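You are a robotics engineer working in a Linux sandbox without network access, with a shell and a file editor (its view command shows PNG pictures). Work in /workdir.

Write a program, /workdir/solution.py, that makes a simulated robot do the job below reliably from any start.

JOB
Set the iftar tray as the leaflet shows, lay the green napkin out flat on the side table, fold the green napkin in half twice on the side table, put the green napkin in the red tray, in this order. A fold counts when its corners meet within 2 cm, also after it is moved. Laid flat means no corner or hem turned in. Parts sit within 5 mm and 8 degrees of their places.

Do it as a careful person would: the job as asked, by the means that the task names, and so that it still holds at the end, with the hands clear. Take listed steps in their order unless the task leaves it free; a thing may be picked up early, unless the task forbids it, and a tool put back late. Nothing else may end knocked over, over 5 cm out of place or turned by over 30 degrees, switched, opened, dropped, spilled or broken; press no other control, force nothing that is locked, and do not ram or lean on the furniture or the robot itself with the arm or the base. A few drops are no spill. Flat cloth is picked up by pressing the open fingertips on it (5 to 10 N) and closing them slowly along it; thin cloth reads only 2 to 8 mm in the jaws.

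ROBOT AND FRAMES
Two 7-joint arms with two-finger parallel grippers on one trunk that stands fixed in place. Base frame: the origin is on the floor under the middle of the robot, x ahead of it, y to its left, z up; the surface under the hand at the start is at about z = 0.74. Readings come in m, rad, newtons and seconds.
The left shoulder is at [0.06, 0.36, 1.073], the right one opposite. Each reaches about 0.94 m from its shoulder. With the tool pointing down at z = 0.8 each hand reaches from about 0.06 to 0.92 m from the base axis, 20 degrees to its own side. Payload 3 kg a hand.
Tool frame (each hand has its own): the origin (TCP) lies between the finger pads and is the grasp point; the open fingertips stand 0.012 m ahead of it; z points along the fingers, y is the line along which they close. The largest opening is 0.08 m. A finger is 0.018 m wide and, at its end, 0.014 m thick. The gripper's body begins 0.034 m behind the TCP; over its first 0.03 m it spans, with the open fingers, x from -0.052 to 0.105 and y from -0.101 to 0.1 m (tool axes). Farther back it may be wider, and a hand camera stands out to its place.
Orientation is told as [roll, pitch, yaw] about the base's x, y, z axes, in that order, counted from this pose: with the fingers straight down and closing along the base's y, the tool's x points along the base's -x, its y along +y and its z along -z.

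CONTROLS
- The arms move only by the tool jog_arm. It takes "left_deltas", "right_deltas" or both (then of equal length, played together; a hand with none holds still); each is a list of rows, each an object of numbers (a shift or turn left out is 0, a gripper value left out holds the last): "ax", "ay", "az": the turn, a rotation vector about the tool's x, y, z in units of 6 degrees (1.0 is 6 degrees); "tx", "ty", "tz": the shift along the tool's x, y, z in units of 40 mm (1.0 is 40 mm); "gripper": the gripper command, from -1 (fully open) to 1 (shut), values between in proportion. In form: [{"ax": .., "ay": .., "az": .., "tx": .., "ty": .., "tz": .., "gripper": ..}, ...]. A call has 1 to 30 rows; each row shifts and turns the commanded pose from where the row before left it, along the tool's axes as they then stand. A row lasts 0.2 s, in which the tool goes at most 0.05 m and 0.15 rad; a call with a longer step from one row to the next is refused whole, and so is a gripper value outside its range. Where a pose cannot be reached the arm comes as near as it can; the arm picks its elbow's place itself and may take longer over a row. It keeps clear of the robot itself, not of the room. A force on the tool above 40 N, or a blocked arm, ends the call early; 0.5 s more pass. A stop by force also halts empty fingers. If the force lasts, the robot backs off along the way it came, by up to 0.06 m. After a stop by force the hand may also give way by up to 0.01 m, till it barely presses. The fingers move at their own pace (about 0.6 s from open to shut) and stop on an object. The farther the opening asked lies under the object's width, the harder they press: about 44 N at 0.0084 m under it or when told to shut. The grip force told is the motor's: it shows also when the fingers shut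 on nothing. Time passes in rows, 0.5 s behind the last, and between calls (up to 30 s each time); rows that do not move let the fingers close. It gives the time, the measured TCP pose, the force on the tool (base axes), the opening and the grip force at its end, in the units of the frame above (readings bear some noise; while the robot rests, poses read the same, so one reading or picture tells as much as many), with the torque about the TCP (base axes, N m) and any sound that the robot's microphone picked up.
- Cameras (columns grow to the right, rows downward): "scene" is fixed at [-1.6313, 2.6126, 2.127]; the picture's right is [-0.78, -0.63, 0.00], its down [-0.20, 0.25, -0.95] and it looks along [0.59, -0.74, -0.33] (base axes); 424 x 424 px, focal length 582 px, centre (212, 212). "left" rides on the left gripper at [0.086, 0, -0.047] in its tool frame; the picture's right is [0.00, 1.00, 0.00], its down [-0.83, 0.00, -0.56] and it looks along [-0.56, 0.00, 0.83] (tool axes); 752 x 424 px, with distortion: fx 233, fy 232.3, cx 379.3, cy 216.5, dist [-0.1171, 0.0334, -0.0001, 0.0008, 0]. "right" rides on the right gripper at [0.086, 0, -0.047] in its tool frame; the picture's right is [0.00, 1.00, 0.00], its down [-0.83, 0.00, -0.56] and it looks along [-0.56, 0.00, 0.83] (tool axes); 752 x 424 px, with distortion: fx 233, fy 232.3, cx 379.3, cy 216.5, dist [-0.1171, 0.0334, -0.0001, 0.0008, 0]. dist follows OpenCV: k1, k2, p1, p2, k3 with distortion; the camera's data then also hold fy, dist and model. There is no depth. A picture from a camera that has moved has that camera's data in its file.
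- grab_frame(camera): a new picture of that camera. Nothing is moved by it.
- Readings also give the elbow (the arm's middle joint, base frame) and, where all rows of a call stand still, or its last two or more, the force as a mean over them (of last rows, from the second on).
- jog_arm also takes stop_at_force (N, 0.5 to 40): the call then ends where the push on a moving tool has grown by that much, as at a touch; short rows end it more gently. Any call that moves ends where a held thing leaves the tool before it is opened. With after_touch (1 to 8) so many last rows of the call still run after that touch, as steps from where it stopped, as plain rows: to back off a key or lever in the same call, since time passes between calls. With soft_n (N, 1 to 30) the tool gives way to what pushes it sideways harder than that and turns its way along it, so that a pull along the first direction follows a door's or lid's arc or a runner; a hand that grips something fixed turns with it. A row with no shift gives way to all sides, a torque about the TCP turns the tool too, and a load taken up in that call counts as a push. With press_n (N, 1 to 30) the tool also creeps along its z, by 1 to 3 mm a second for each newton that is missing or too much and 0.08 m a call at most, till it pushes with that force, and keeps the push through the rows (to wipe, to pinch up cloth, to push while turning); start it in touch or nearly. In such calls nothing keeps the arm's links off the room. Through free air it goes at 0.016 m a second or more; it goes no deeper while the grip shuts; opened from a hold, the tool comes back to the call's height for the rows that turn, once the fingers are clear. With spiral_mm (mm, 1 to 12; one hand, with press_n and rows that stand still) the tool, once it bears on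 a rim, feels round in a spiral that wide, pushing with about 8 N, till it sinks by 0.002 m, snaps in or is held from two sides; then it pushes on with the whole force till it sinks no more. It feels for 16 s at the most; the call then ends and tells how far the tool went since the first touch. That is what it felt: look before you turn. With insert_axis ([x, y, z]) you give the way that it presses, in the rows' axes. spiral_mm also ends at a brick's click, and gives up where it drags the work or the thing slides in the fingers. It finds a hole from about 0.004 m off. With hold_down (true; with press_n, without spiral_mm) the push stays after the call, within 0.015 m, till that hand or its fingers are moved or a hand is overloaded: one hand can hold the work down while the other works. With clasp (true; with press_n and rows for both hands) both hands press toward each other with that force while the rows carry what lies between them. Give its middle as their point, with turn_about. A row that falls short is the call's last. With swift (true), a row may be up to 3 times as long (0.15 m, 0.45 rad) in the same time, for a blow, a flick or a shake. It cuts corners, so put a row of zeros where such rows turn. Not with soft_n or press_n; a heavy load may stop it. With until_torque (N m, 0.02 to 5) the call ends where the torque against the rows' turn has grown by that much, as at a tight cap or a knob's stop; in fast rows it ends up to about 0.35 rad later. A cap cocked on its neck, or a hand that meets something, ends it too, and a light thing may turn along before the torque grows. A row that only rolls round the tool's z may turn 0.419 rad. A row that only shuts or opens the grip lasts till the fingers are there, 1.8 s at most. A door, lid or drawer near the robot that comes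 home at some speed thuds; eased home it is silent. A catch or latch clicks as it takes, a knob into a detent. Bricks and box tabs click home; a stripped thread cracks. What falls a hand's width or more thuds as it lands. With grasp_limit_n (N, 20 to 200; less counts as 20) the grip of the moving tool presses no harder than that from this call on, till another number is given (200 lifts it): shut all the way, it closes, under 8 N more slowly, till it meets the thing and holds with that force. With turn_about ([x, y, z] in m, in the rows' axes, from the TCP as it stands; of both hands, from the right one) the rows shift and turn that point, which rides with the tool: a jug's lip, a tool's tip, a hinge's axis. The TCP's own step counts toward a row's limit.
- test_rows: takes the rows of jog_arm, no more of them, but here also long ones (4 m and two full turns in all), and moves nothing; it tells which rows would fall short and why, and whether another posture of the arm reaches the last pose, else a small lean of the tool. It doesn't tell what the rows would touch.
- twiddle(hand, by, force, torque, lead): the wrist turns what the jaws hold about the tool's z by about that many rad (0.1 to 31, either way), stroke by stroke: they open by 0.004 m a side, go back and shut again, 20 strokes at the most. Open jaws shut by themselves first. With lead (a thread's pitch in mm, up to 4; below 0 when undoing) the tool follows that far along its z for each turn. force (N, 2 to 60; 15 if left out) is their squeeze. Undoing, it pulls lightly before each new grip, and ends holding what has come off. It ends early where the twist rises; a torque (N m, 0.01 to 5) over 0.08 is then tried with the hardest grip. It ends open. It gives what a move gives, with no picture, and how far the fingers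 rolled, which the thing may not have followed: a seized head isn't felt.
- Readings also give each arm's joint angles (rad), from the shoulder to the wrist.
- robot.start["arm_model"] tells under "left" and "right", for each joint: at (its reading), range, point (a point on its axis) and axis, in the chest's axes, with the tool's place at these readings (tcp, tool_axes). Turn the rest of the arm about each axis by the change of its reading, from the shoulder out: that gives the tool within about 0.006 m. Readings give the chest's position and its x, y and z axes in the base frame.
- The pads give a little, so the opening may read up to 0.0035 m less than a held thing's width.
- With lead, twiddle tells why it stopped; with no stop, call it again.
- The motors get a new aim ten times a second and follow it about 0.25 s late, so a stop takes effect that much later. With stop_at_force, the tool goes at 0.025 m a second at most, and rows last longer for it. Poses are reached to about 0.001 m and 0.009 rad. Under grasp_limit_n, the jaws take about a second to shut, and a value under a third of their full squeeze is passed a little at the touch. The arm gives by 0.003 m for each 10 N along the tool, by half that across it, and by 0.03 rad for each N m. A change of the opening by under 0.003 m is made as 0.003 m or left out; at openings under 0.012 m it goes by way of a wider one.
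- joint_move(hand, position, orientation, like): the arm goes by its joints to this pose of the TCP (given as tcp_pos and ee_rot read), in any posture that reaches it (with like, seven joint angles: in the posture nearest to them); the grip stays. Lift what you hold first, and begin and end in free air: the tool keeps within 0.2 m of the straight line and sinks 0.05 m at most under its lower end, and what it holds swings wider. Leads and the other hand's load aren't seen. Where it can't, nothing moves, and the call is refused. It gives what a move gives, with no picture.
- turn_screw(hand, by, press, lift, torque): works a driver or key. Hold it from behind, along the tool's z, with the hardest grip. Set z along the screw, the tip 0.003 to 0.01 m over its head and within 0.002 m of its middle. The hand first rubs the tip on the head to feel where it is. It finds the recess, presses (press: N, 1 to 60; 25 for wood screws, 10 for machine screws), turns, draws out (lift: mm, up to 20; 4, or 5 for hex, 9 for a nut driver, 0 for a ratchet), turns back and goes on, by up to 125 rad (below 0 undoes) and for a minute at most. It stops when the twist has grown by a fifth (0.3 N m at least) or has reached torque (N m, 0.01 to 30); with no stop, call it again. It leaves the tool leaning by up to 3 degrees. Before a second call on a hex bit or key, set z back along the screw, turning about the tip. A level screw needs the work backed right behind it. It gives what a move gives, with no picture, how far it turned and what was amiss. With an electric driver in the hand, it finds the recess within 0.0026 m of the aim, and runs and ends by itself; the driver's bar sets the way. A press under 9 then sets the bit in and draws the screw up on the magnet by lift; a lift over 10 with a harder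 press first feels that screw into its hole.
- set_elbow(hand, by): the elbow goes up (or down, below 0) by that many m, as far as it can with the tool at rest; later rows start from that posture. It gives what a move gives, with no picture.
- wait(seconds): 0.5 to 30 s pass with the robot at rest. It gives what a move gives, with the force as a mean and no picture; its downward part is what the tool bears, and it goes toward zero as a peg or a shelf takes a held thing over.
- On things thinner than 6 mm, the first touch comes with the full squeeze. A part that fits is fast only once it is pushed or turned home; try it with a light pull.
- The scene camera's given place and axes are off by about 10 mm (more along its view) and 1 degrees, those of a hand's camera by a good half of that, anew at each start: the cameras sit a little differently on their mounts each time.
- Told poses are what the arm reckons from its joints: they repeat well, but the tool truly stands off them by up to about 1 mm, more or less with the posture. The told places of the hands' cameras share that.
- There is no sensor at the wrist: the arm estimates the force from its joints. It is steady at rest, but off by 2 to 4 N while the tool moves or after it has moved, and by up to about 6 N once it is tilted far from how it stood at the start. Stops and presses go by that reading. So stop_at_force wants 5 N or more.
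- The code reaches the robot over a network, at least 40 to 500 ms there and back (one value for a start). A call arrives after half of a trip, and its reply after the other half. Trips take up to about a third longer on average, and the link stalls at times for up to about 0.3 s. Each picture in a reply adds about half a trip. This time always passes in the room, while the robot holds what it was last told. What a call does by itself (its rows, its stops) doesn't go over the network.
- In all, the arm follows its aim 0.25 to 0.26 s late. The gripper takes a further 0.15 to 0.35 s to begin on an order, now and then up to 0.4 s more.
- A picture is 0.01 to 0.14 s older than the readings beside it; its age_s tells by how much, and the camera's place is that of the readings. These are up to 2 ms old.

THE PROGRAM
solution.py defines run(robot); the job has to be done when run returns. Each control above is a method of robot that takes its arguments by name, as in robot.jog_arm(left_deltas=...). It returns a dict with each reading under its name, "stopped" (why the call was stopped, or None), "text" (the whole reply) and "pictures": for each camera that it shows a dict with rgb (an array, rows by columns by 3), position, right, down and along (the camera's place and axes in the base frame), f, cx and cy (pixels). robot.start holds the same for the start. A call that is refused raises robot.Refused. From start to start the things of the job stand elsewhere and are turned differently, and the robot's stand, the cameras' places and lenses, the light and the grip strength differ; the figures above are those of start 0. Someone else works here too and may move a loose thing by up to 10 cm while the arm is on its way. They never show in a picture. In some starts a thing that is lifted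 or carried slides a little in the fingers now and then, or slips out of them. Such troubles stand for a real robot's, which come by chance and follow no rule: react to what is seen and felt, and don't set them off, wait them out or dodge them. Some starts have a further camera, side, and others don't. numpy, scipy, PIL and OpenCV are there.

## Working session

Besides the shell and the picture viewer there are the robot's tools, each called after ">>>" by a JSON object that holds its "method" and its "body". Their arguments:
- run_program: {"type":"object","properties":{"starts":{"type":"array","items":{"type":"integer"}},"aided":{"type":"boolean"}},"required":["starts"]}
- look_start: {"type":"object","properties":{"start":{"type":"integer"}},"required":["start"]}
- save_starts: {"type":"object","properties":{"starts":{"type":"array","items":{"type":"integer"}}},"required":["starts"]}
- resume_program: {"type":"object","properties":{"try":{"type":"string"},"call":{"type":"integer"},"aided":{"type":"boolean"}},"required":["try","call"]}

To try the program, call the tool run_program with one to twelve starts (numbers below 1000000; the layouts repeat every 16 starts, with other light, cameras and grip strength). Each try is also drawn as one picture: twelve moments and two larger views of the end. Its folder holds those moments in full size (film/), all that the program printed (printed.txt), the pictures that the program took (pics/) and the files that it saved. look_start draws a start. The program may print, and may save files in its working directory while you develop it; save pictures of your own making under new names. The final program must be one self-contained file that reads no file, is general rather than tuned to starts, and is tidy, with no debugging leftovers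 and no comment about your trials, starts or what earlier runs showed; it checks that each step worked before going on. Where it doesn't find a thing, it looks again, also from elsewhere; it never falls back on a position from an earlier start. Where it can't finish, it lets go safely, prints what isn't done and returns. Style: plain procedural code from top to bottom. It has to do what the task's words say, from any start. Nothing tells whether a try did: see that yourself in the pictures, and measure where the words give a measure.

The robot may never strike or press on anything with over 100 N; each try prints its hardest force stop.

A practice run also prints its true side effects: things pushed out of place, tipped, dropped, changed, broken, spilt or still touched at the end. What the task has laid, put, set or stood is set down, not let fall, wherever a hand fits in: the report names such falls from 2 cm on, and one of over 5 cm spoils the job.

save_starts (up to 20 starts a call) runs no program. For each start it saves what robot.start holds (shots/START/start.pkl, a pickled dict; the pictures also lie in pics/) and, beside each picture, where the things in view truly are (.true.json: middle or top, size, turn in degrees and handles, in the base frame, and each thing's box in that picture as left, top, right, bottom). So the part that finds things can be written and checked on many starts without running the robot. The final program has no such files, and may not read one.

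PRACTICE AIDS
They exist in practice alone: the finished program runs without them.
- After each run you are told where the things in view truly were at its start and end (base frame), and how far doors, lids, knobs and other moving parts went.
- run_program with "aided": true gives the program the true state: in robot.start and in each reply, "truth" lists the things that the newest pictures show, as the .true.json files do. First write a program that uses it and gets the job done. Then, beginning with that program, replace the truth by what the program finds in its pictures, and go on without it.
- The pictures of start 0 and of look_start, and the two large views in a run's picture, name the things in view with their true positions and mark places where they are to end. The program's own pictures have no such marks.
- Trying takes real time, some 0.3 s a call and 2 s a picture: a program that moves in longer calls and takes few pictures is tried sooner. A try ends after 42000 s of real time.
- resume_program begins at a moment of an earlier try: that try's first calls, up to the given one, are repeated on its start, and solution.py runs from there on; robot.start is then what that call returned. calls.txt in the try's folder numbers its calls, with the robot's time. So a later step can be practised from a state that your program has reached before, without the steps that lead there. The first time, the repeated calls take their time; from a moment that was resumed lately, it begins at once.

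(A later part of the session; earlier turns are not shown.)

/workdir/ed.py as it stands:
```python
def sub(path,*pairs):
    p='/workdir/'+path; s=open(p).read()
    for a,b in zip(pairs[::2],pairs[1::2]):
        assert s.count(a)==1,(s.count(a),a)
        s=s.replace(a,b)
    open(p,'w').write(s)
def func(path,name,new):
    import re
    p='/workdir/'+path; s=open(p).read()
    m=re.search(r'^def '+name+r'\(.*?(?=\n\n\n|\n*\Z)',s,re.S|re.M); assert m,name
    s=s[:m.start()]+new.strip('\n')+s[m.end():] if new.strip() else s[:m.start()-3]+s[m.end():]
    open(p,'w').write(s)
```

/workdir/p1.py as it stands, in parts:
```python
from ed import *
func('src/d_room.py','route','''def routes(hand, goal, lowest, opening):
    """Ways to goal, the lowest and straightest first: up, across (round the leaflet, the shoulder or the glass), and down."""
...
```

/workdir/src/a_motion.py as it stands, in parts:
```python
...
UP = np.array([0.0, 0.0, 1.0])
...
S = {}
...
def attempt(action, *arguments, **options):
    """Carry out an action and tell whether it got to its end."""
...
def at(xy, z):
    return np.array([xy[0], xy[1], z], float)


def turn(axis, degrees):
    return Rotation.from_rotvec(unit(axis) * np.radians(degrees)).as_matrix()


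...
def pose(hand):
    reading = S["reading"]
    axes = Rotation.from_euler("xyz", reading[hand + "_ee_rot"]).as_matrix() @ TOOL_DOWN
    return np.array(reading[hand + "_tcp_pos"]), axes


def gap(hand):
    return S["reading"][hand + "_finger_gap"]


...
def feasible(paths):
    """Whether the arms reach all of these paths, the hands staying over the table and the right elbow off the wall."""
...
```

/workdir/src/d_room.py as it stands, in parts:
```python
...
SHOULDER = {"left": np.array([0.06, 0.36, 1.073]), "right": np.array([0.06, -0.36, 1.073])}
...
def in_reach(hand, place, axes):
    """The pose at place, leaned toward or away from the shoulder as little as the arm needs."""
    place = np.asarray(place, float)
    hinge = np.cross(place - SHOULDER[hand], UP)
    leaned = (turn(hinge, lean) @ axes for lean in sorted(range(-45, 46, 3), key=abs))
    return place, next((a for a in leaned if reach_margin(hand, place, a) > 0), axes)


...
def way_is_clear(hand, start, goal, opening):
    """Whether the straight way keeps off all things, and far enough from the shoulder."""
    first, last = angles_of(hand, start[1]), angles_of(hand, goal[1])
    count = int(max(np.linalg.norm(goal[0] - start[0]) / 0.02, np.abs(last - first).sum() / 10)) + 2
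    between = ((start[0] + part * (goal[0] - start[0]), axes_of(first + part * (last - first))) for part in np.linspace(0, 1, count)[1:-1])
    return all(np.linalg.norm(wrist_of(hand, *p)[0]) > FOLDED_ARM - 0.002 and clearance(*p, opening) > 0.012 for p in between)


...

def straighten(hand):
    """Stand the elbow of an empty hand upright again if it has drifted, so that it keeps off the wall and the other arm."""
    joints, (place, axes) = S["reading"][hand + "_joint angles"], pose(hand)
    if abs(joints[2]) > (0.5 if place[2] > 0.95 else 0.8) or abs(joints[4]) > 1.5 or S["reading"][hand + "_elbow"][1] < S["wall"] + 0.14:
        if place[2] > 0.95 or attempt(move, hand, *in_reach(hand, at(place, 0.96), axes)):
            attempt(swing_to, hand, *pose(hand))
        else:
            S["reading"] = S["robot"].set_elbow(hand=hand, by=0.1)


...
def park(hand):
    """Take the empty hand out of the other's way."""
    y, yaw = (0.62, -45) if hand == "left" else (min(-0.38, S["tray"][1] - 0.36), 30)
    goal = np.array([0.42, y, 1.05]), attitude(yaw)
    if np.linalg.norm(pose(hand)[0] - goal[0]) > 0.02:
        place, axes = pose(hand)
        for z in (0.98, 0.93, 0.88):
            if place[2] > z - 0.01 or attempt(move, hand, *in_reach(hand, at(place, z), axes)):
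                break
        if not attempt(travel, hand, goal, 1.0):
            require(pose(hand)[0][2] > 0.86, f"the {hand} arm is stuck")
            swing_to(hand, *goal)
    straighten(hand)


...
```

>>> {"method": "resume_program", "body": {"try": "115_start100", "call": 213}}

```text
start 100: the program ran to its end; ended at 239 s after 72 calls; force stops 0; side effects: none; picture: runs/117_start100/film.png
truly, at the start (base frame, m): red tray middle [0.424, -0.219, 0.748], turned -97.0 degrees; steel coaster middle [0.376, -0.582, 0.758], turned 56.0 degrees; tea glass middle [0.663, -0.561, 0.767], turned -85.0 degrees; glass cover middle [0.543, -0.46, 0.766], turned -90.0 degrees; date bowl middle [0.398, -0.469, 0.762], turned -90.0 degrees; date middle [0.294, -0.461, 0.759], turned -115.0 degrees; date middle [0.449, -0.606, 0.749], turned 149.0 degrees; date middle [0.479, -0.473, 0.759], turned 92.0 degrees; green napkin middle [0.398, 0.035, 0.757], its own corners [[0.36, 0.022, 0.741], [0.319, 0.079, 0.743], [0.37, 0.103, 0.759], [0.468, -0.062, 0.741]], 31% lying open; side table top [0.625, -0.265, 0.74], turned -90.0 degrees; red tray top [0.369, -0.213, 0.744], turned -97.0 degrees; wooden board middle [0.433, -0.504, 0.745], turned -90.0 degrees; iftar tray leaflet middle [0.768, -0.273, 0.873], turned -100.0 degrees
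truly, at the end (base frame, m): red tray middle [0.424, -0.219, 0.748], turned -97.0 degrees; steel coaster middle [0.513, -0.284, 0.752], turned 131.0 degrees; tea glass middle [0.514, -0.284, 0.792], turned 0.0 degrees; glass cover middle [0.514, -0.284, 0.846], turned -60.0 degrees; date bowl middle [0.526, -0.186, 0.756], turned -14.0 degrees; date middle [0.294, -0.461, 0.759], turned -115.0 degrees; date middle [0.449, -0.606, 0.749], turned 149.0 degrees; date middle [0.48, -0.473, 0.759], turned 93.0 degrees; green napkin middle [0.398, 0.035, 0.757], its own corners [[0.36, 0.022, 0.741], [0.319, 0.079, 0.743], [0.37, 0.103, 0.759], [0.468, -0.062, 0.741]], 31% lying open; side table top [0.625, -0.265, 0.74], turned -90.0 degrees; red tray top [0.369, -0.213, 0.744], turned -97.0 degrees; wooden board middle [0.433, -0.504, 0.745], turned -90.0 degrees; iftar tray leaflet middle [0.768, -0.273, 0.873], turned -100.0 degrees
0 0/0:0 0/40:0 0/-40:0 15/0:1 15/40:1 15/-40:0 30/0:0 30/40:1 30/-40:1 45/0:0 45/40:1 45/-40:0 -15/0:0 -15/40:0 -15/-40:0 -30/0:0 -30/40:0 -30/-40:0
0.05 0/0:0 0/40:0 0/-40:0 15/0:1 15/40:0 15/-40:0 30/0:1 30/40:1 30/-40:1 45/0:0 45/40:1 45/-40:0 -15/0:0 -15/40:0 -15/-40:0 -30/0:0 -30/40:0 -30/-40:0
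0.1 0/0:0 0/40:0 0/-40:0 15/0:1 15/40:0 15/-40:0 30/0:1 30/40:1 30/-40:0 45/0:0 45/40:1 45/-40:1 -15/0:0 -15/40:0 -15/-40:0 -30/0:0 -30/40:0 -30/-40:0
-0.05 0/0:0 0/40:0 0/-40:0 15/0:1 15/40:1 15/-40:0 30/0:1 30/40:1 30/-40:1 45/0:0 45/40:1 45/-40:0 -15/0:0 -15/40:0 -15/-40:0 -30/0:0 -30/40:0 -30/-40:0
```

```bash
cd /workdir && cat src/*.py > solution.py
```

```text
(no output)
```

```bash
cd /workdir && python - <<'E'
from ed import sub
sub('src/d_room.py','''def straighten(hand):
''','''def rise(hand, z):
    """Raise the empty hand to that height, leaning it outward where the wrist needs that. Tells whether it is there."""
    place, axes = pose(hand)
    if place[2] > z - 0.01:
        return True
    for lean, yaw in ((0, 0), (15, 0), (30, 0), (15, 40), (30, 40), (30, -40)):
        goal = in_reach(hand, at(place, z), turn(UP, yaw) @ turn(np.cross(place - SHOULDER[hand], UP), lean) @ axes)
        if (lean == 0 or way_is_clear(hand, (place, axes), goal, gap(hand))) and feasible({hand: [goal]}):
            return attempt(move, hand, *goal)
    return False


def straighten(hand):
''','''    joints, (place, axes) = S["reading"][hand + "_joint angles"], pose(hand)
    if abs(joints[2]) > (0.5 if place[2] > 0.95 else 0.8) or abs(joints[4]) > 1.5 or S["reading"][hand + "_elbow"][1] < S["wall"] + 0.14:
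        if place[2] > 0.95 or attempt(move, hand, *in_reach(hand, at(place, 0.96), axes)):
''','''    joints, high = S["reading"][hand + "_joint angles"], pose(hand)[0][2] > 0.95
    if abs(joints[2]) > (0.5 if high else 0.8) or abs(joints[4]) > 1.5 or S["reading"][hand + "_elbow"][1] < S["wall"] + 0.14:
        if rise(hand, 0.96):
''','''        place, axes = pose(hand)
        for z in (0.98, 0.93, 0.88):
            if place[2] > z - 0.01 or attempt(move, hand, *in_reach(hand, at(place, z), axes)):
                break
''','''        for z in (0.98, 0.93, 0.88):
            if rise(hand, z):
                break
''')
E
grep -n "rise" src/*.py | grep -v '"""' | head -20; cat src/i_air.py
```

```text
src/d_room.py:178:def rise(hand, z):
src/d_room.py:194:        if rise(hand, 0.96):
src/d_room.py:212:            if rise(hand, z):
src/f_setting.py:101:        return [((centre - rise * axes[:, 2] + slide * axes[:, 0], axes), askew / 3 + 3000 * (abs(slide) + rise))
src/f_setting.py:102:                for axes, askew in turns for rise in (0.0075, 0.01) for slide in (0, -0.005, 0.005)]
src/f_setting.py:113:    rise = {"coaster": 0.0, "glass": -0.012, "cover": 0.022}[how]
src/f_setting.py:114:    return [((centre + (rise + shallow) * axis, level @ attitude(yaw, lean)), abs(lean) + 3000 * shallow)
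src/j_cloth.py:45:    follow({hand: [(place + rise * UP, axes) for rise in (0.012, 0.005, 0.0)] for hand, (place, axes) in poses.items()}, step=0.015)
src/j_cloth.py:323:        rise, roll = (np.interp(angle, *np.transpose(SWING)[[0, column]]) for column in (1, 2))
src/j_cloth.py:324:        radius = np.sqrt(np.sum((end - start) ** 2) / 4 - rise ** 2)
src/j_cloth.py:325:        path.append(((start + end) / 2 + at(radius * direction(90 - angle), rise), rolled(attitude(90 - angle), direction(-angle), roll)))


# ---------------------------------------------------------------- seeing the hanging napkin

def cloth_pixels(view):
    """1 where the picture shows the napkin."""
    if "cloth" not in view:
        red, green, blue = np.moveaxis(cv2.GaussianBlur(view["rgb"].astype(np.float32), (0, 0), 0.8), -1, 0)
        greenness = (green - red) / (green + 15)
        plain = np.median(greenness[np.abs(greenness) < 0.15])
        mask = ((greenness > plain + 0.14) & (green > 1.08 * blue)).astype(np.uint8)
        mask = cv2.morphologyEx(mask, cv2.MORPH_OPEN, np.ones((2, 2)))
        mask = cv2.morphologyEx(mask, cv2.MORPH_CLOSE, cv2.getStructuringElement(cv2.MORPH_ELLIPSE, (21, 21)))
        view["cloth"] = cv2.fillPoly(mask, cv2.findContours(mask, cv2.RETR_EXTERNAL, cv2.CHAIN_APPROX_SIMPLE)[0], 1)
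        view["paleness"] = -greenness
        view["off_cloth"] = ndimage.distance_transform_edt(1 - view["cloth"]).astype(np.float32) * clear_pixels(view)
    return view["cloth"]


def off_cloth(views, points):
    """How far each point lies outside the napkin's outline in the view that shows it farthest out, in metres."""
    points = np.asarray(points)
    rows = np.resize(points.reshape(-1, 3), (points.size // 3000 + 1, 1000, 3))
    farthest = 0
    for view in views:
        cloth_pixels(view)
        depth = (rows - camera_pose(view)[0]) @ camera_pose(view)[1][:, 2]
        farthest = np.maximum(farthest, sample(view["off_cloth"], project(view, rows)) * depth / view["f"])
    return farthest.ravel()[:points.size // 3].reshape(points.shape[:-1])


def hull_of(views, low, high, cell):
    """The points of a box that no view shows to be free of cloth."""
    points = np.stack(np.meshgrid(*(np.arange(a, b, cell) for a, b in zip(low, high)), indexing="ij"), -1).reshape(-1, 3)
    for view in views:
        points = points[off_cloth([view], points) < 0.004] if len(points) else points
    shown = sum(sample(cloth_pixels(view), project(view, points[:32000, None]))[:, 0] for view in views) if len(points) else 0
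    return points[:32000][shown > len(views) / 2].reshape(-1, 3)


def wing_axes(places):
    """Corners under a hand at the origin, with the ways up their hems and along their wings.

    A place is x, y, the distance from the hand, the wing's heading, and the hem's slant within the wing."""
    corners = np.column_stack([places[:, :2], -np.sqrt(places[:, 2] ** 2 - (places[:, :2] ** 2).sum(1))])
    wings = raised(direction(places[:, 3]).T, 0)
    ups = -corners / places[:, 2:3] + places[:, 4:5] * wings
    ups /= np.linalg.norm(ups, axis=1, keepdims=True)
    wings -= ups * (wings * ups).sum(1, keepdims=True)
    return corners, ups, wings / np.linalg.norm(wings, axis=1, keepdims=True)


def corner_pixels(view, places):
    """Where the view shows each corner, a point 6 cm up its hem and one 3 cm along its wing."""
    corners, ups, wings = wing_axes(places)
    return project(view, np.stack([corners, corners + 0.06 * ups, corners + 0.03 * wings], 1))


def corner_match(view, places, steps):
    """How well the view shows the checks at each place (1 at best), and how far their stripes run on beyond the hems (0 to 1)."""
    checks = [np.arange(1 - steps, count * steps + 1, dtype=np.float32) / steps for count in (3.5, 1.5)]
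    corner, up, along = corner_pixels(view, places).astype(np.float32).swapaxes(0, 1)[:, :, None, None]
    pixels = (corner + (up - corner) * (0.005 + CHECK * checks[0][:, None, None]) / 0.06
              + (along - corner) * (0.005 + CHECK * checks[1][:, None]) / 0.03)
    pale = sample(view["paleness"], pixels.reshape(len(places), -1, 2)).reshape(pixels.shape[:3])
    stripes = [np.exp(-(wrap(c[c >= 0], 1) / 0.14) ** 2) for c in checks]
    pattern, inside = np.maximum.outer(*stripes), pale[:, steps - 1:, steps - 1:]
    match = (inside * (pattern - pattern.mean())).mean((1, 2)) / pattern.std() / (inside.std((1, 2)) + 0.004)
    overrun = 0
    for rows, stripe in zip((pale, pale.swapaxes(1, 2)), stripes):
        strength = (stripe - stripe.mean()) @ rows[:, steps - 1:]
        overrun = overrun + np.clip(strength[:, :steps // 2].mean(1) / np.maximum(strength[:, steps + 1:2 * steps - 2].mean(1), 1e-3), 0, 1) / 2
    return match, overrun


def corner_guesses(views):
    """Distinct places within the napkin's outline at which the views show something like a side corner."""
    across = np.arange(-0.11, 0.11, 0.004)
    places = np.stack(np.meshgrid(across, across, 0.258, np.arange(0, 360, 20.0), 0.07), -1).reshape(-1, 5)
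    corners, ups, wings = wing_axes(places)
    outside = sum(off_cloth([view], corners + 0.01 * ups + np.multiply.outer([0.012, 0.04], wings)).max(0) > 0.004 for view in views)
    places = np.vstack([places[outside < 3] + [0, 0, more, 0, 0] for more in np.arange(-0.008, 0.05, 0.005)])
    require(len(places), "the hanging napkin is not to be seen")
    worth = []
    for some in np.array_split(places, len(places) // 20000 + 1):
        matches, overruns = np.stack([corner_match(view, some, 4) for view in views], 1)
        worth += list((np.maximum(matches - 0.25, 0) * (1 - overruns)).sum(0))
    places, guesses = places[np.argsort(worth)[::-1][:5000]], []
    while len(places) and len(guesses) < 60:
        guesses.append(places[0])
        places = places[(np.linalg.norm(places[:, :3] - places[0, :3], axis=1) > 0.012) | (np.abs(wrap(places[:, 3] - places[0, 3])) > 45)]
    return np.array(guesses)


def side_corners(views):
    """The side corners of a napkin that hangs by a corner from the origin, the surest first: worth, place and way along the wing."""
    places, chance = corner_guesses(views), np.random.default_rng(0)
    for leeway, keep in ((1.0, 20), (0.6, 10)):
        limit, fits = leeway * np.array([0.008, 0.008, 0.005, 30, 0.15]), []
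        for view in views:
            best = places
            for scatter in (0.4, 0.28, 0.2, 0.14):
                near = best[:, None] + scatter * limit * chance.normal(size=(len(places), 50, 5)) * (np.arange(50) > 0)[:, None]
                near = np.clip(near, places[:, None] - limit, places[:, None] + limit)
                near[..., 4] = np.clip(near[..., 4], -0.2, 0.3)
                best = near[np.arange(len(places)), corner_match(view, near.reshape(-1, 5), 6)[0].reshape(len(places), -1).argmax(1)]
            fits.append((corner_pixels(view, best), *corner_match(view, best, 6)))
        pixels, matches, overruns = map(np.array, zip(*fits))
        weights = np.maximum(matches - 0.6, 0) * (1 - 1.5 * overruns)

        def misses(place, i):
            seen = np.array([corner_pixels(view, place[None])[0] for view in views]) - pixels[:, i]
            return np.r_[(seen * np.sqrt(np.maximum(weights[:, i, None, None], 0))).ravel(), 0.2 * (place - places[i]) / limit]

        order = np.argsort(-weights.sum(0))[:keep]
        places = np.array([least_squares(misses, places[i], args=(i,), x_scale=limit, max_nfev=4).x for i in order])
    corners, _, wings = wing_axes(places)
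    return list(zip(weights.sum(0)[order], corners, wings))


def lowest_tip(views, top):
    """The lowest corner of the napkin that hangs from top, the way from it into the cloth and its plane's heading, or None."""
    hull = hull_of(views, top - [0.15, 0.15, 0.46], top + [0.15, 0.15, -0.12], 0.006)
    if len(hull) < 50:
        return None
    tip = hull[hull[:, 2] < hull[:, 2].min() + 0.01].mean(0)
    for _ in range(2):
        way = unit(hull[np.linalg.norm(hull - tip, axis=1) < 0.06].mean(0) - tip)
        ends = []
        for view in views:
            here, beyond = project(view, [tip, tip - 0.01 * way])
            pixels = np.argwhere(cloth_pixels(view))[:, ::-1] - here
            ends.append(here + pixels[(pixels @ unit(beyond - here) - 0.6 * np.linalg.norm(pixels, axis=1)).argmax()])
        tip = least_squares(lambda p: np.ravel([project(view, p) for view in views]) - np.ravel(ends), tip, loss="cauchy", f_scale=4).x
    section = hull[np.abs(np.linalg.norm(hull - tip, axis=1) - 0.04) < 0.008]
    if len(section) < 5:
        return None
    way = unit(section.mean(0) - tip)
    return tip - 0.006 * way, way, heading(np.linalg.eigh(np.cov(section[:, :2].T))[1][:, 1])
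```

```bash
cd /workdir && sed -i 's/^def rise(hand, z):/def raise_to(hand, z):/; s/if rise(hand, /if raise_to(hand, /' src/d_room.py && cat src/*.py > solution.py && python -m py_compile solution.py && grep -n "raise_to" solution.py
```

```text
611:def raise_to(hand, z):
627:        if raise_to(hand, 0.96):
645:            if raise_to(hand, z):
```

>>> {"method": "run_program", "body": {"starts": [101,102,103,104,105,106,107,108,109,110,111,112]}}

```text
start 101: the program ran to its end; ended at 1506 s after 991 calls; force stops 0; side effects: none; picture: runs/118_start101/film.png
truly, at the start (base frame, m): red tray middle [0.45, -0.042, 0.748], turned -88.0 degrees; steel coaster middle [0.444, -0.369, 0.758], turned -22.0 degrees; tea glass middle [0.675, -0.387, 0.784], turned 54.0 degrees; glass cover middle [0.561, -0.3, 0.766], turned -125.0 degrees; date bowl middle [0.389, -0.271, 0.762], turned -88.0 degrees; date middle [0.371, -0.348, 0.759], turned -80.0 degrees; date middle [0.274, -0.237, 0.759], turned 17.0 degrees; date middle [0.29, -0.389, 0.759], turned -37.0 degrees; green napkin middle [0.5, 0.237, 0.756], its own corners [[0.465, 0.217, 0.741], [0.434, 0.24, 0.756], [0.456, 0.281, 0.754], [0.594, 0.204, 0.741]], 28% lying open; side table top [0.625, -0.065, 0.74], turned -90.0 degrees; red tray top [0.395, -0.045, 0.744], turned -88.0 degrees; iftar tray leaflet middle [0.779, -0.093, 0.873], turned -102.0 degrees; wooden board middle [0.425, -0.305, 0.745], turned -88.0 degrees
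truly, at the end (base frame, m): red tray middle [0.45, -0.042, 0.748], turned -88.0 degrees; steel coaster middle [0.547, -0.09, 0.752], turned -53.0 degrees; tea glass middle [0.546, -0.09, 0.792], turned 96.0 degrees; glass cover middle [0.546, -0.09, 0.846], turned -95.0 degrees; date bowl middle [0.544, 0.008, 0.756], turned -30.0 degrees; date middle [0.544, 0.006, 0.757], turned -2.0 degrees; date middle [0.545, -0.012, 0.757], turned 180.0 degrees; date middle [0.543, 0.028, 0.757], turned 2.0 degrees; green napkin middle [0.393, -0.038, 0.747], its own corners [[0.46, 0.04, 0.745], [0.465, 0.032, 0.745], [0.459, 0.04, 0.747], [0.458, 0.042, 0.745]], 27% lying open; side table top [0.625, -0.065, 0.74], turned -90.0 degrees; red tray top [0.395, -0.045, 0.744], turned -88.0 degrees; wooden board middle [0.425, -0.305, 0.745], turned -88.0 degrees
set_next_part broke off: the glass is no longer where it was seen.
A step with the napkin broke off: the right hand missed the side corner.
Done: set the tray as the leaflet shows.
Done: lay the napkin out flat.
Done: fold the napkin in half twice.
Done: put the napkin in the tray.

start 102: the program ran to its end; ended at 659 s after 494 calls; force stops 0; side effects: none; picture: runs/118_start102/film.png
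truly, at the start (base frame, m): red tray middle [0.49, -0.126, 0.748], turned 171.0 degrees; steel coaster middle [0.455, -0.452, 0.758], turned -90.0 degrees; tea glass middle [0.549, -0.493, 0.794], turned 101.0 degrees; glass cover middle [0.557, -0.357, 0.766], turned -63.0 degrees; date bowl middle [0.284, -0.314, 0.76], turned 87.0 degrees; date middle [0.379, -0.453, 0.759], turned -9.0 degrees; date middle [0.36, -0.513, 0.749], turned -130.0 degrees; date middle [0.284, -0.423, 0.759], turned 14.0 degrees; green napkin middle [0.407, 0.13, 0.757], its own corners [[0.372, 0.108, 0.741], [0.372, 0.176, 0.786], [0.378, 0.209, 0.741], [0.488, 0.058, 0.741]], 29% lying open; side table top [0.625, -0.165, 0.74], turned -90.0 degrees; red tray top [0.498, -0.071, 0.744], turned 171.0 degrees; wooden board middle [0.43, -0.41, 0.745], turned -90.0 degrees; iftar tray leaflet middle [0.794, -0.206, 0.873], turned -84.0 degrees
truly, at the end (base frame, m): red tray middle [0.49, -0.126, 0.748], turned 171.0 degrees; steel coaster middle [0.425, -0.214, 0.752], turned -64.0 degrees; tea glass middle [0.425, -0.214, 0.792], turned 129.0 degrees; glass cover middle [0.425, -0.214, 0.846], turned -49.0 degrees; date bowl middle [0.521, -0.227, 0.756], turned 148.0 degrees; date middle [0.519, -0.227, 0.757], turned -97.0 degrees; date middle [0.542, -0.23, 0.757], turned 81.0 degrees; date middle [0.499, -0.224, 0.757], turned 85.0 degrees; green napkin middle [0.518, -0.071, 0.747], its own corners [[0.594, -0.007, 0.745], [0.598, -0.012, 0.745], [0.598, -0.005, 0.746], [0.594, -0.003, 0.746]], 26% lying open; side table top [0.625, -0.165, 0.74], turned -90.0 degrees; red tray top [0.498, -0.071, 0.744], turned 171.0 degrees; wooden board middle [0.43, -0.41, 0.745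], turned -90.0 degrees
set_next_part broke off: a move was stopped (stopped in row 7 (right hand): the held thing left the tool; the commanded pose is now the measured one).
Done: set the tray as the leaflet shows.
Done: lay the napkin out flat.
Done: fold the napkin in half twice.
Done: put the napkin in the tray.

start 103: the program ran to its end; ended at 1205 s after 797 calls; force stops 0; side effects: none; picture: runs/118_start103/film.png
truly, at the start (base frame, m): red tray middle [0.411, -0.118, 0.748], turned 91.0 degrees; steel coaster middle [0.45, -0.431, 0.758], turned -92.0 degrees; tea glass middle [0.535, -0.434, 0.794], turned -92.0 degrees; glass cover middle [0.589, -0.326, 0.763], turned -159.0 degrees; date bowl middle [0.426, -0.34, 0.762], turned 2.0 degrees; date middle [0.342, -0.369, 0.759], turned -143.0 degrees; date middle [0.386, -0.431, 0.759], turned 66.0 degrees; green napkin middle [0.437, 0.111, 0.756], its own corners [[0.398, 0.093, 0.741], [0.369, 0.162, 0.743], [0.489, 0.256, 0.741], [0.49, 0.006, 0.747]], 36% lying open; side table top [0.625, -0.165, 0.74], turned -90.0 degrees; red tray top [0.466, -0.117, 0.744], turned 91.0 degrees; wooden board middle [0.426, -0.388, 0.745], turned -92.0 degrees; iftar tray leaflet middle [0.802, -0.202, 0.873], turned -109.0 degrees
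truly, at the end (base frame, m): red tray middle [0.411, -0.118, 0.748], turned 91.0 degrees; steel coaster middle [0.313, -0.068, 0.752], turned 83.0 degrees; tea glass middle [0.314, -0.068, 0.792], turned -32.0 degrees; glass cover middle [0.314, -0.068, 0.846], turned -71.0 degrees; date bowl middle [0.316, -0.165, 0.756], turned 33.0 degrees; date middle [0.315, -0.188, 0.758], turned 1.0 degrees; date middle [0.315, -0.166, 0.757], turned -176.0 degrees; date middle [0.314, -0.147, 0.757], turned -175.0 degrees; green napkin middle [0.466, -0.101, 0.747], its own corners [[0.53, -0.017, 0.745], [0.521, -0.013, 0.746], [0.523, -0.019, 0.747], [0.539, -0.032, 0.745]], 27% lying open; side table top [0.625, -0.165, 0.74], turned -90.0 degrees; red tray top [0.466, -0.117, 0.744], turned 91.0 degrees; wooden board middle [0.426, -0.388, 0.745], turned -92.0 degrees
set_next_part broke off: a pose is out of reach.
move broke off: a pose is out of reach.
move broke off: a pose is out of reach.
A step with the napkin broke off: a move fell short.
Done: set the tray as the leaflet shows.
Done: lay the napkin out flat.
Done: fold the napkin in half twice.
Done: put the napkin in the tray.

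start 104: the program ran to its end; ended at 812 s after 586 calls; force stops 0; side effects: none; picture: runs/118_start104/film.png
truly, at the start (base frame, m): red tray middle [0.537, -0.228, 0.748], turned 118.0 degrees; steel coaster middle [0.549, -0.602, 0.756], turned 141.0 degrees; tea glass middle [0.761, -0.572, 0.767], turned -96.0 degrees; glass cover middle [0.635, -0.462, 0.766], turned -88.0 degrees; date bowl middle [0.533, -0.478, 0.762], turned 122.0 degrees; date middle [0.435, -0.446, 0.759], turned 55.0 degrees; date middle [0.349, -0.554, 0.749], turned 52.0 degrees; date middle [0.444, -0.562, 0.759], turned 6.0 degrees; green napkin middle [0.525, -0.003, 0.755], its own corners [[0.494, -0.027, 0.741], [0.475, 0.029, 0.78], [0.474, 0.06, 0.745], [0.62, -0.059, 0.759]], 29% lying open; side table top [0.725, -0.265, 0.74], turned -90.0 degrees; red tray top [0.586, -0.202, 0.744], turned 118.0 degrees; wooden board middle [0.526, -0.51, 0.745], turned -88.0 degrees
truly, at the end (base frame, m): red tray middle [0.537, -0.228, 0.748], turned 118.0 degrees; steel coaster middle [0.427, -0.228, 0.752], turned 140.0 degrees; tea glass middle [0.428, -0.228, 0.792], turned -58.0 degrees; glass cover middle [0.429, -0.228, 0.846], turned -58.0 degrees; date bowl middle [0.472, -0.313, 0.756], turned -173.0 degrees; date middle [0.464, -0.296, 0.757], turned -151.0 degrees; date middle [0.482, -0.331, 0.757], turned -152.0 degrees; date middle [0.473, -0.314, 0.757], turned 29.0 degrees; green napkin middle [0.601, -0.202, 0.747], its own corners [[0.645, -0.111, 0.745], [0.63, -0.108, 0.748], [0.634, -0.103, 0.745], [0.636, -0.107, 0.745]], 27% lying open; side table top [0.725, -0.265, 0.74], turned -90.0 degrees; red tray top [0.586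, -0.202, 0.744], turned 118.0 degrees; wooden board middle [0.526, -0.51, 0.745], turned -88.0 degrees
Done: set the tray as the leaflet shows.
Done: lay the napkin out flat.
Done: fold the napkin in half twice.
Done: put the napkin in the tray.

start 105: the program ran to its end; ended at 936 s after 705 calls; force stops 0; side effects: none; picture: runs/118_start105/film.png
truly, at the start (base frame, m): red tray middle [0.464, 0.047, 0.748], turned -85.0 degrees; steel coaster middle [0.437, -0.306, 0.755], turned 102.0 degrees; tea glass middle [0.65, -0.343, 0.767], turned 63.0 degrees; glass cover middle [0.593, -0.177, 0.763], turned 58.0 degrees; date bowl middle [0.325, -0.202, 0.762], turned 91.0 degrees; date middle [0.484, -0.164, 0.759], turned -14.0 degrees; date middle [0.285, -0.126, 0.759], turned 85.0 degrees; date middle [0.295, -0.326, 0.749], turned -22.0 degrees; green napkin middle [0.424, 0.277, 0.756], its own corners [[0.399, 0.245, 0.741], [0.338, 0.263, 0.75], [0.368, 0.312, 0.744], [0.532, 0.223, 0.741]], 30% lying open; side table top [0.625, 0.035, 0.74], turned -90.0 degrees; red tray top [0.409, 0.042, 0.744], turned -85.0 degrees; wooden board middle [0.43, -0.21, 0.745], turned -90.0 degrees
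truly, at the end (base frame, m): red tray middle [0.464, 0.047, 0.748], turned -85.0 degrees; steel coaster middle [0.564, 0.002, 0.752], turned 87.0 degrees; tea glass middle [0.564, 0.003, 0.792], turned 119.0 degrees; glass cover middle [0.564, 0.004, 0.846], turned 102.0 degrees; date bowl middle [0.557, 0.102, 0.756], turned 151.0 degrees; date middle [0.559, 0.104, 0.757], turned 2.0 degrees; date middle [0.559, 0.081, 0.757], turned 5.0 degrees; date middle [0.554, 0.126, 0.757], turned -171.0 degrees; green napkin middle [0.406, 0.043, 0.746], its own corners [[0.466, 0.125, 0.745], [0.472, 0.12, 0.745], [0.466, 0.124, 0.747], [0.463, 0.128, 0.746]], 27% lying open; side table top [0.625, 0.035, 0.74], turned -90.0 degrees; red tray top [0.409, 0.042, 0.744], turned -85.0 degrees; wooden board middle [0.43, -0.21, 0.745], turned -90.0 degrees
travel broke off: a pose is out of reach.
travel broke off: a pose is out of reach.
A step with the napkin broke off: a pose is out of reach.
trail_down broke off: a pose is out of reach.
A step with the napkin broke off: a pose is out of reach.
travel broke off: a pose is out of reach.
Done: set the tray as the leaflet shows.
Done: lay the napkin out flat.
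Done: fold the napkin in half twice.
Done: put the napkin in the tray.

start 106: the program ran to its end; ended at 803 s after 478 calls; force stops 0; side effects: none; picture: runs/118_start106/film.png
truly, at the start (base frame, m): red tray middle [0.423, -0.036, 0.748], turned -91.0 degrees; steel coaster middle [0.408, -0.377, 0.758], turned -175.0 degrees; tea glass middle [0.661, -0.382, 0.766], turned -92.0 degrees; glass cover middle [0.599, -0.25, 0.762], turned 20.0 degrees; date bowl middle [0.398, -0.269, 0.762], turned -92.0 degrees; date middle [0.325, -0.249, 0.759], turned -90.0 degrees; date middle [0.338, -0.371, 0.759], turned 86.0 degrees; green napkin middle [0.501, 0.245, 0.754], its own corners [[0.468, 0.23, 0.741], [0.425, 0.294, 0.745], [0.479, 0.314, 0.747], [0.551, 0.131, 0.741]], 32% lying open; side table top [0.625, -0.065, 0.74], turned -90.0 degrees; red tray top [0.368, -0.035, 0.744], turned -91.0 degrees; iftar tray leaflet middle [0.806, -0.076, 0.873], turned -82.0 degrees; wooden board middle [0.432, -0.306, 0.745], turned -92.0 degrees
truly, at the end (base frame, m): red tray middle [0.423, -0.036, 0.748], turned -91.0 degrees; steel coaster middle [0.52, -0.09, 0.752], turned 126.0 degrees; tea glass middle [0.521, -0.09, 0.792], turned 45.0 degrees; glass cover middle [0.521, -0.091, 0.846], turned 34.0 degrees; date bowl middle [0.522, 0.009, 0.756], turned -34.0 degrees; date middle [0.521, 0.028, 0.757], turned -1.0 degrees; date middle [0.521, 0.008, 0.757], turned -180.0 degrees; date middle [0.521, -0.011, 0.757], turned 180.0 degrees; green napkin middle [0.368, -0.029, 0.746], its own corners [[0.439, 0.043, 0.745], [0.443, 0.039, 0.745], [0.439, 0.044, 0.747], [0.435, 0.048, 0.745]], 26% lying open; side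 table top [0.625, -0.065, 0.74], turned -90.0 degrees; red tray top [0.368, -0.035, 0.744], turned -91.0 degrees; wooden board middle [0.432, -0.306, 0.745], turned -92.0 degrees
Done: set the tray as the leaflet shows.
Done: lay the napkin out flat.
Done: fold the napkin in half twice.
Done: put the napkin in the tray.

start 107: the program ran to its end; ended at 1111 s after 751 calls; force stops 0; side effects: none; picture: runs/118_start107/film.png
truly, at the start (base frame, m): red tray middle [0.449, -0.175, 0.748], turned -76.0 degrees; steel coaster middle [0.458, -0.521, 0.758], turned 47.0 degrees; tea glass middle [0.664, -0.572, 0.767], turned -109.0 degrees; glass cover middle [0.54, -0.416, 0.766], turned -90.0 degrees; date bowl middle [0.395, -0.424, 0.762], turned -90.0 degrees; date middle [0.318, -0.574, 0.749], turned 21.0 degrees; date middle [0.468, -0.438, 0.759], turned -91.0 degrees; date middle [0.37, -0.563, 0.749], turned -49.0 degrees; green napkin middle [0.503, 0.018, 0.756], its own corners [[0.466, -0.006, 0.741], [0.437, 0.068, 0.748], [0.461, 0.075, 0.761], [0.6, -0.071, 0.746]], 33% lying open; side table top [0.625, -0.215, 0.74], turned -90.0 degrees; red tray top [0.395, -0.189, 0.744], turned -76.0 degrees; wooden board middle [0.43, -0.46, 0.745], turned -90.0 degrees; iftar tray leaflet middle [0.788, -0.217, 0.873], turned -87.0 degrees
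truly, at the end (base frame, m): red tray middle [0.449, -0.175, 0.748], turned -76.0 degrees; steel coaster middle [0.555, -0.202, 0.752], turned 77.0 degrees; tea glass middle [0.556, -0.201, 0.792], turned 29.0 degrees; glass cover middle [0.556, -0.201, 0.846], turned -75.0 degrees; date bowl middle [0.532, -0.106, 0.756], turned -17.0 degrees; date middle [0.53, -0.105, 0.757], turned -166.0 degrees; date middle [0.526, -0.087, 0.757], turned 16.0 degrees; date middle [0.536, -0.125, 0.757], turned 14.0 degrees; green napkin middle [0.39, -0.182, 0.747], its own corners [[0.445, -0.094, 0.745], [0.441, -0.089, 0.746], [0.44, -0.092, 0.747], [0.447, -0.102, 0.745]], 26% lying open; side table top [0.625, -0.215, 0.74], turned -90.0 degrees; red tray top [0.395, -0.189, 0.744], turned -76.0 degrees; wooden board middle [0.43, -0.46, 0.745], turned -90.0 degrees
set_next_part broke off: the date is no longer where it was seen.
Done: set the tray as the leaflet shows.
Done: lay the napkin out flat.
Done: fold the napkin in half twice.
Done: put the napkin in the tray.

start 108: the program ran to its end; ended at 627 s after 425 calls; force stops 0; side effects: none; picture: runs/118_start108/film.png
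truly, at the start (base frame, m): red tray middle [0.42, -0.087, 0.748], turned -101.0 degrees; steel coaster middle [0.424, -0.436, 0.758], turned 74.0 degrees; tea glass middle [0.56, -0.419, 0.794], turned -53.0 degrees; glass cover middle [0.554, -0.305, 0.766], turned 87.0 degrees; date bowl middle [0.405, -0.323, 0.762], turned -94.0 degrees; date middle [0.483, -0.324, 0.759], turned -158.0 degrees; date middle [0.296, -0.291, 0.759], turned 99.0 degrees; date middle [0.364, -0.406, 0.759], turned -115.0 degrees; green napkin middle [0.44, 0.159, 0.754], its own corners [[0.402, 0.135, 0.741], [0.35, 0.181, 0.753], [0.462, 0.316, 0.741], [0.506, 0.059, 0.741]], 38% lying open; side table top [0.625, -0.115, 0.74], turned -90.0 degrees; red tray top [0.366, -0.076, 0.744], turned -101.0 degrees; iftar tray leaflet middle [0.79, -0.14, 0.873], turned -80.0 degrees; wooden board middle [0.438, -0.361, 0.745], turned -94.0 degrees
truly, at the end (base frame, m): red tray middle [0.42, -0.087, 0.748], turned -101.0 degrees; steel coaster middle [0.506, -0.157, 0.752], turned 134.0 degrees; tea glass middle [0.507, -0.158, 0.792], turned -8.0 degrees; glass cover middle [0.507, -0.158, 0.846], turned 119.0 degrees; date bowl middle [0.524, -0.061, 0.756], turned -35.0 degrees; date middle [0.524, -0.06, 0.757], turned 171.0 degrees; date middle [0.528, -0.041, 0.757], turned 168.0 degrees; date middle [0.521, -0.079, 0.757], turned -6.0 degrees; green napkin middle [0.366, -0.075, 0.747], its own corners [[0.448, -0.015, 0.745], [0.451, -0.021, 0.745], [0.448, -0.013, 0.747], [0.446, -0.011, 0.747]], 27% lying open; side table top [0.625, -0.115, 0.74], turned -90.0 degrees; red tray top [0.366, -0.076, 0.744], turned -101.0 degrees; wooden board middle [0.438, -0.361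, 0.745], turned -94.0 degrees
Done: set the tray as the leaflet shows.
Done: lay the napkin out flat.
Done: fold the napkin in half twice.
Done: put the napkin in the tray.

start 109: the program ran to its end; ended at 6428 s after 4249 calls; force stops 0; side effects: none; picture: runs/118_start109/film.png
truly, at the start (base frame, m): red tray middle [0.542, -0.252, 0.748], turned -103.0 degrees; steel coaster middle [0.549, -0.569, 0.758], turned 94.0 degrees; tea glass middle [0.775, -0.566, 0.767], turned -96.0 degrees; glass cover middle [0.655, -0.454, 0.766], turned 57.0 degrees; date bowl middle [0.495, -0.474, 0.762], turned -90.0 degrees; date middle [0.395, -0.453, 0.759], turned 132.0 degrees; date middle [0.457, -0.583, 0.759], turned -96.0 degrees; date middle [0.405, -0.591, 0.759], turned -169.0 degrees; green napkin middle [0.573, -0.024, 0.754], its own corners [[0.533, -0.035, 0.741], [0.499, 0.035, 0.75], [0.552, 0.049, 0.742], [0.637, -0.142, 0.741]], 33% lying open; side table top [0.725, -0.265, 0.74], turned -90.0 degrees; red tray top [0.489, -0.239, 0.744], turned -103.0 degrees; wooden board middle [0.53, -0.51, 0.745], turned -90.0 degrees
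truly, at the end (base frame, m): red tray middle [0.542, -0.252, 0.748], turned -103.0 degrees; steel coaster middle [0.623, -0.325, 0.752], turned 80.0 degrees; tea glass middle [0.623, -0.324, 0.792], turned 33.0 degrees; glass cover middle [0.623, -0.325, 0.846], turned 58.0 degrees; date bowl middle [0.647, -0.234, 0.756], turned -34.0 degrees; date middle [0.648, -0.228, 0.757], turned -17.0 degrees; green napkin middle [0.496, -0.236, 0.747], its own corners [[0.59, -0.199, 0.745], [0.579, -0.189, 0.748], [0.585, -0.184, 0.746], [0.588, -0.192, 0.746]], 27% lying open; side table top [0.725, -0.265, 0.74], turned -90.0 degrees; red tray top [0.489, -0.239, 0.744], turned -103.0 degrees; wooden board middle [0.53, -0.51, 0.745], turned -90.0 degrees
set_next_part broke off: a move was stopped (stopped in row 4 (right hand): the held thing left the tool; the commanded pose is now the measured one).
set_next_part broke off: the coaster is no longer where it was seen.
set_next_part broke off: a move was stopped (stopped in row 4 (right hand): the held thing left the tool; the commanded pose is now the measured one).
A step with the napkin broke off: no side corner of the napkin hangs free.
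A step with the napkin broke off: the right hand missed the side corner.
A step with the napkin broke off: the left hand missed the corner.
A step with the napkin broke off: the pinch took no cloth.
A step with the napkin broke off: no corner of the napkin hangs free.
Done: set the tray as the leaflet shows.
Done: lay the napkin out flat.
Done: fold the napkin in half twice.
Done: put the napkin in the tray.

start 110: the program ran to its end; ended at 2082 s after 1666 calls; force stops 0; side effects: none; picture: runs/118_start110/film.png
truly, at the start (base frame, m): red tray middle [0.447, -0.119, 0.748], turned 80.0 degrees; steel coaster middle [0.418, -0.474, 0.758], turned 15.0 degrees; tea glass middle [0.58, -0.568, 0.767], turned -167.0 degrees; glass cover middle [0.542, -0.32, 0.766], turned -70.0 degrees; date bowl middle [0.443, -0.34, 0.762], turned -87.0 degrees; date middle [0.339, -0.339, 0.759], turned -17.0 degrees; date middle [0.344, -0.387, 0.759], turned 45.0 degrees; date middle [0.283, -0.368, 0.759], turned -149.0 degrees; green napkin middle [0.475, 0.08, 0.754], its own corners [[0.442, 0.048, 0.741], [0.401, 0.113, 0.741], [0.484, 0.233, 0.741], [0.555, -0.013, 0.741]], 37% lying open; side table top [0.625, -0.165, 0.74], turned -90.0 degrees; red tray top [0.501, -0.129, 0.744], turned 80.0 degrees; wooden board middle [0.429, -0.397, 0.745], turned -93.0 degrees; iftar tray leaflet middle [0.763, -0.214, 0.873], turned -88.0 degrees
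truly, at the end (base frame, m): red tray middle [0.447, -0.119, 0.748], turned 80.0 degrees; steel coaster middle [0.362, -0.052, 0.752], turned 120.0 degrees; tea glass middle [0.361, -0.053, 0.792], turned 152.0 degrees; glass cover middle [0.36, -0.053, 0.846], turned -26.0 degrees; date bowl middle [0.345, -0.149, 0.756], turned -160.0 degrees; date middle [0.347, -0.129, 0.757], turned -10.0 degrees; date middle [0.346, -0.147, 0.757], turned 170.0 degrees; date middle [0.342, -0.168, 0.757], turned -9.0 degrees; green napkin middle [0.504, -0.131, 0.747], its own corners [[0.579, -0.063, 0.747], [0.578, -0.062, 0.747], [0.583, -0.065, 0.745], [0.585, -0.076, 0.745]], 27% lying open; side table top [0.625, -0.165, 0.74], turned -90.0 degrees; red tray top [0.501, -0.129, 0.744], turned 80.0 degrees; wooden board middle [0.429, -0.397, 0.745], turned -93.0 degrees
A step with the napkin broke off: the right hand missed the side corner.
A step with the napkin broke off: the pinch took no cloth.
A step with the napkin broke off: the right hand missed the side corner.
A step with the napkin broke off: the right hand missed the side corner.
A step with the napkin broke off: the right hand missed the side corner.
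Done: set the tray as the leaflet shows.
Done: lay the napkin out flat.
Done: fold the napkin in half twice.
Done: put the napkin in the tray.

start 111: the program ran to its end; ended at 987 s after 603 calls; force stops 0; side effects: none; picture: runs/118_start111/film.png
truly, at the start (base frame, m): red tray middle [0.434, -0.162, 0.748], turned -91.0 degrees; steel coaster middle [0.456, -0.497, 0.758], turned -114.0 degrees; tea glass middle [0.562, -0.529, 0.784], turned -168.0 degrees; glass cover middle [0.565, -0.384, 0.766], turned 6.0 degrees; date bowl middle [0.405, -0.377, 0.762], turned -92.0 degrees; date middle [0.296, -0.325, 0.759], turned -41.0 degrees; date middle [0.392, -0.511, 0.749], turned 21.0 degrees; date middle [0.482, -0.37, 0.759], turned 81.0 degrees; green napkin middle [0.504, 0.138, 0.754], its own corners [[0.462, 0.11, 0.74], [0.419, 0.164, 0.749], [0.537, 0.28, 0.741], [0.601, 0.047, 0.743]], 39% lying open; side table top [0.625, -0.165, 0.74], turned -90.0 degrees; red tray top [0.379, -0.161, 0.744], turned -91.0 degrees; wooden board middle [0.439, -0.414, 0.745], turned -92.0 degrees; iftar tray leaflet middle [0.732, -0.181, 0.873], turned -87.0 degrees
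truly, at the end (base frame, m): red tray middle [0.434, -0.162, 0.748], turned -91.0 degrees; steel coaster middle [0.53, -0.215, 0.752], turned -38.0 degrees; tea glass middle [0.531, -0.215, 0.792], turned -138.0 degrees; glass cover middle [0.53, -0.214, 0.846], turned 21.0 degrees; date bowl middle [0.53, -0.116, 0.756], turned -18.0 degrees; date middle [0.531, -0.136, 0.757], turned 0.0 degrees; date middle [0.53, -0.117, 0.757], turned -1.0 degrees; date middle [0.531, -0.098, 0.757], turned 180.0 degrees; green napkin middle [0.378, -0.163, 0.746], its own corners [[0.456, -0.094, 0.745], [0.449, -0.088, 0.746], [0.449, -0.085, 0.747], [0.444, -0.09, 0.749]], 26% lying open; side table top [0.625, -0.165, 0.74], turned -90.0 degrees; red tray top [0.379, -0.161, 0.744], turned -91.0 degrees; wooden board middle [0.439, -0.414, 0.745], turned -92.0 degrees
set_next_part broke off: a move was stopped (stopped in row 3 (right hand): the held thing left the tool; the commanded pose is now the measured one).
Done: set the tray as the leaflet shows.
Done: lay the napkin out flat.
Done: fold the napkin in half twice.
Done: put the napkin in the tray.

start 112: the program ran to its end; ended at 1890 s after 1149 calls; force stops 0; side effects: none; picture: runs/118_start112/film.png
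truly, at the start (base frame, m): red tray middle [0.552, -0.247, 0.748], turned -87.0 degrees; steel coaster middle [0.555, -0.552, 0.758], turned -90.0 degrees; tea glass middle [0.762, -0.505, 0.766], turned -89.0 degrees; glass cover middle [0.661, -0.447, 0.766], turned -91.0 degrees; date bowl middle [0.495, -0.474, 0.762], turned -90.0 degrees; date middle [0.35, -0.45, 0.749], turned 60.0 degrees; date middle [0.393, -0.556, 0.759], turned -13.0 degrees; date middle [0.491, -0.623, 0.749], turned 180.0 degrees; green napkin middle [0.619, 0.002, 0.754], its own corners [[0.577, -0.013, 0.741], [0.538, 0.052, 0.742], [0.603, 0.085, 0.746], [0.677, -0.109, 0.741]], 32% lying open; side table top [0.725, -0.265, 0.74], turned -90.0 degrees; red tray top [0.498, -0.249, 0.744], turned -87.0 degrees; wooden board middle [0.53, -0.51, 0.745], turned -90.0 degrees; iftar tray leaflet middle [0.872, -0.259, 0.873], turned -86.0 degrees
truly, at the end (base frame, m): red tray middle [0.552, -0.247, 0.748], turned -87.0 degrees; steel coaster middle [0.651, -0.295, 0.752], turned -29.0 degrees; tea glass middle [0.651, -0.295, 0.792], turned -58.0 degrees; glass cover middle [0.651, -0.295, 0.846], turned -76.0 degrees; date bowl middle [0.646, -0.196, 0.756], turned -16.0 degrees; date middle [0.645, -0.174, 0.757], turned 176.0 degrees; date middle [0.649, -0.215, 0.757], turned 0.0 degrees; date middle [0.643, -0.196, 0.757], turned -171.0 degrees; green napkin middle [0.511, -0.251, 0.747], its own corners [[0.591, -0.187, 0.745], [0.585, -0.18, 0.746], [0.585, -0.179, 0.747], [0.576, -0.182, 0.754]], 27% lying open; side table top [0.725, -0.265, 0.74], turned -90.0 degrees; red tray top [0.498, -0.249, 0.744], turned -87.0 degrees; wooden board middle [0.53, -0.51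, 0.745], turned -90.0 degrees
A step with the napkin broke off: the right hand missed the side corner.
A step with the napkin broke off: the pinch took no cloth.
Done: set the tray as the leaflet shows.
Done: lay the napkin out flat.
Done: fold the napkin in half twice.
Done: put the napkin in the tray.
```

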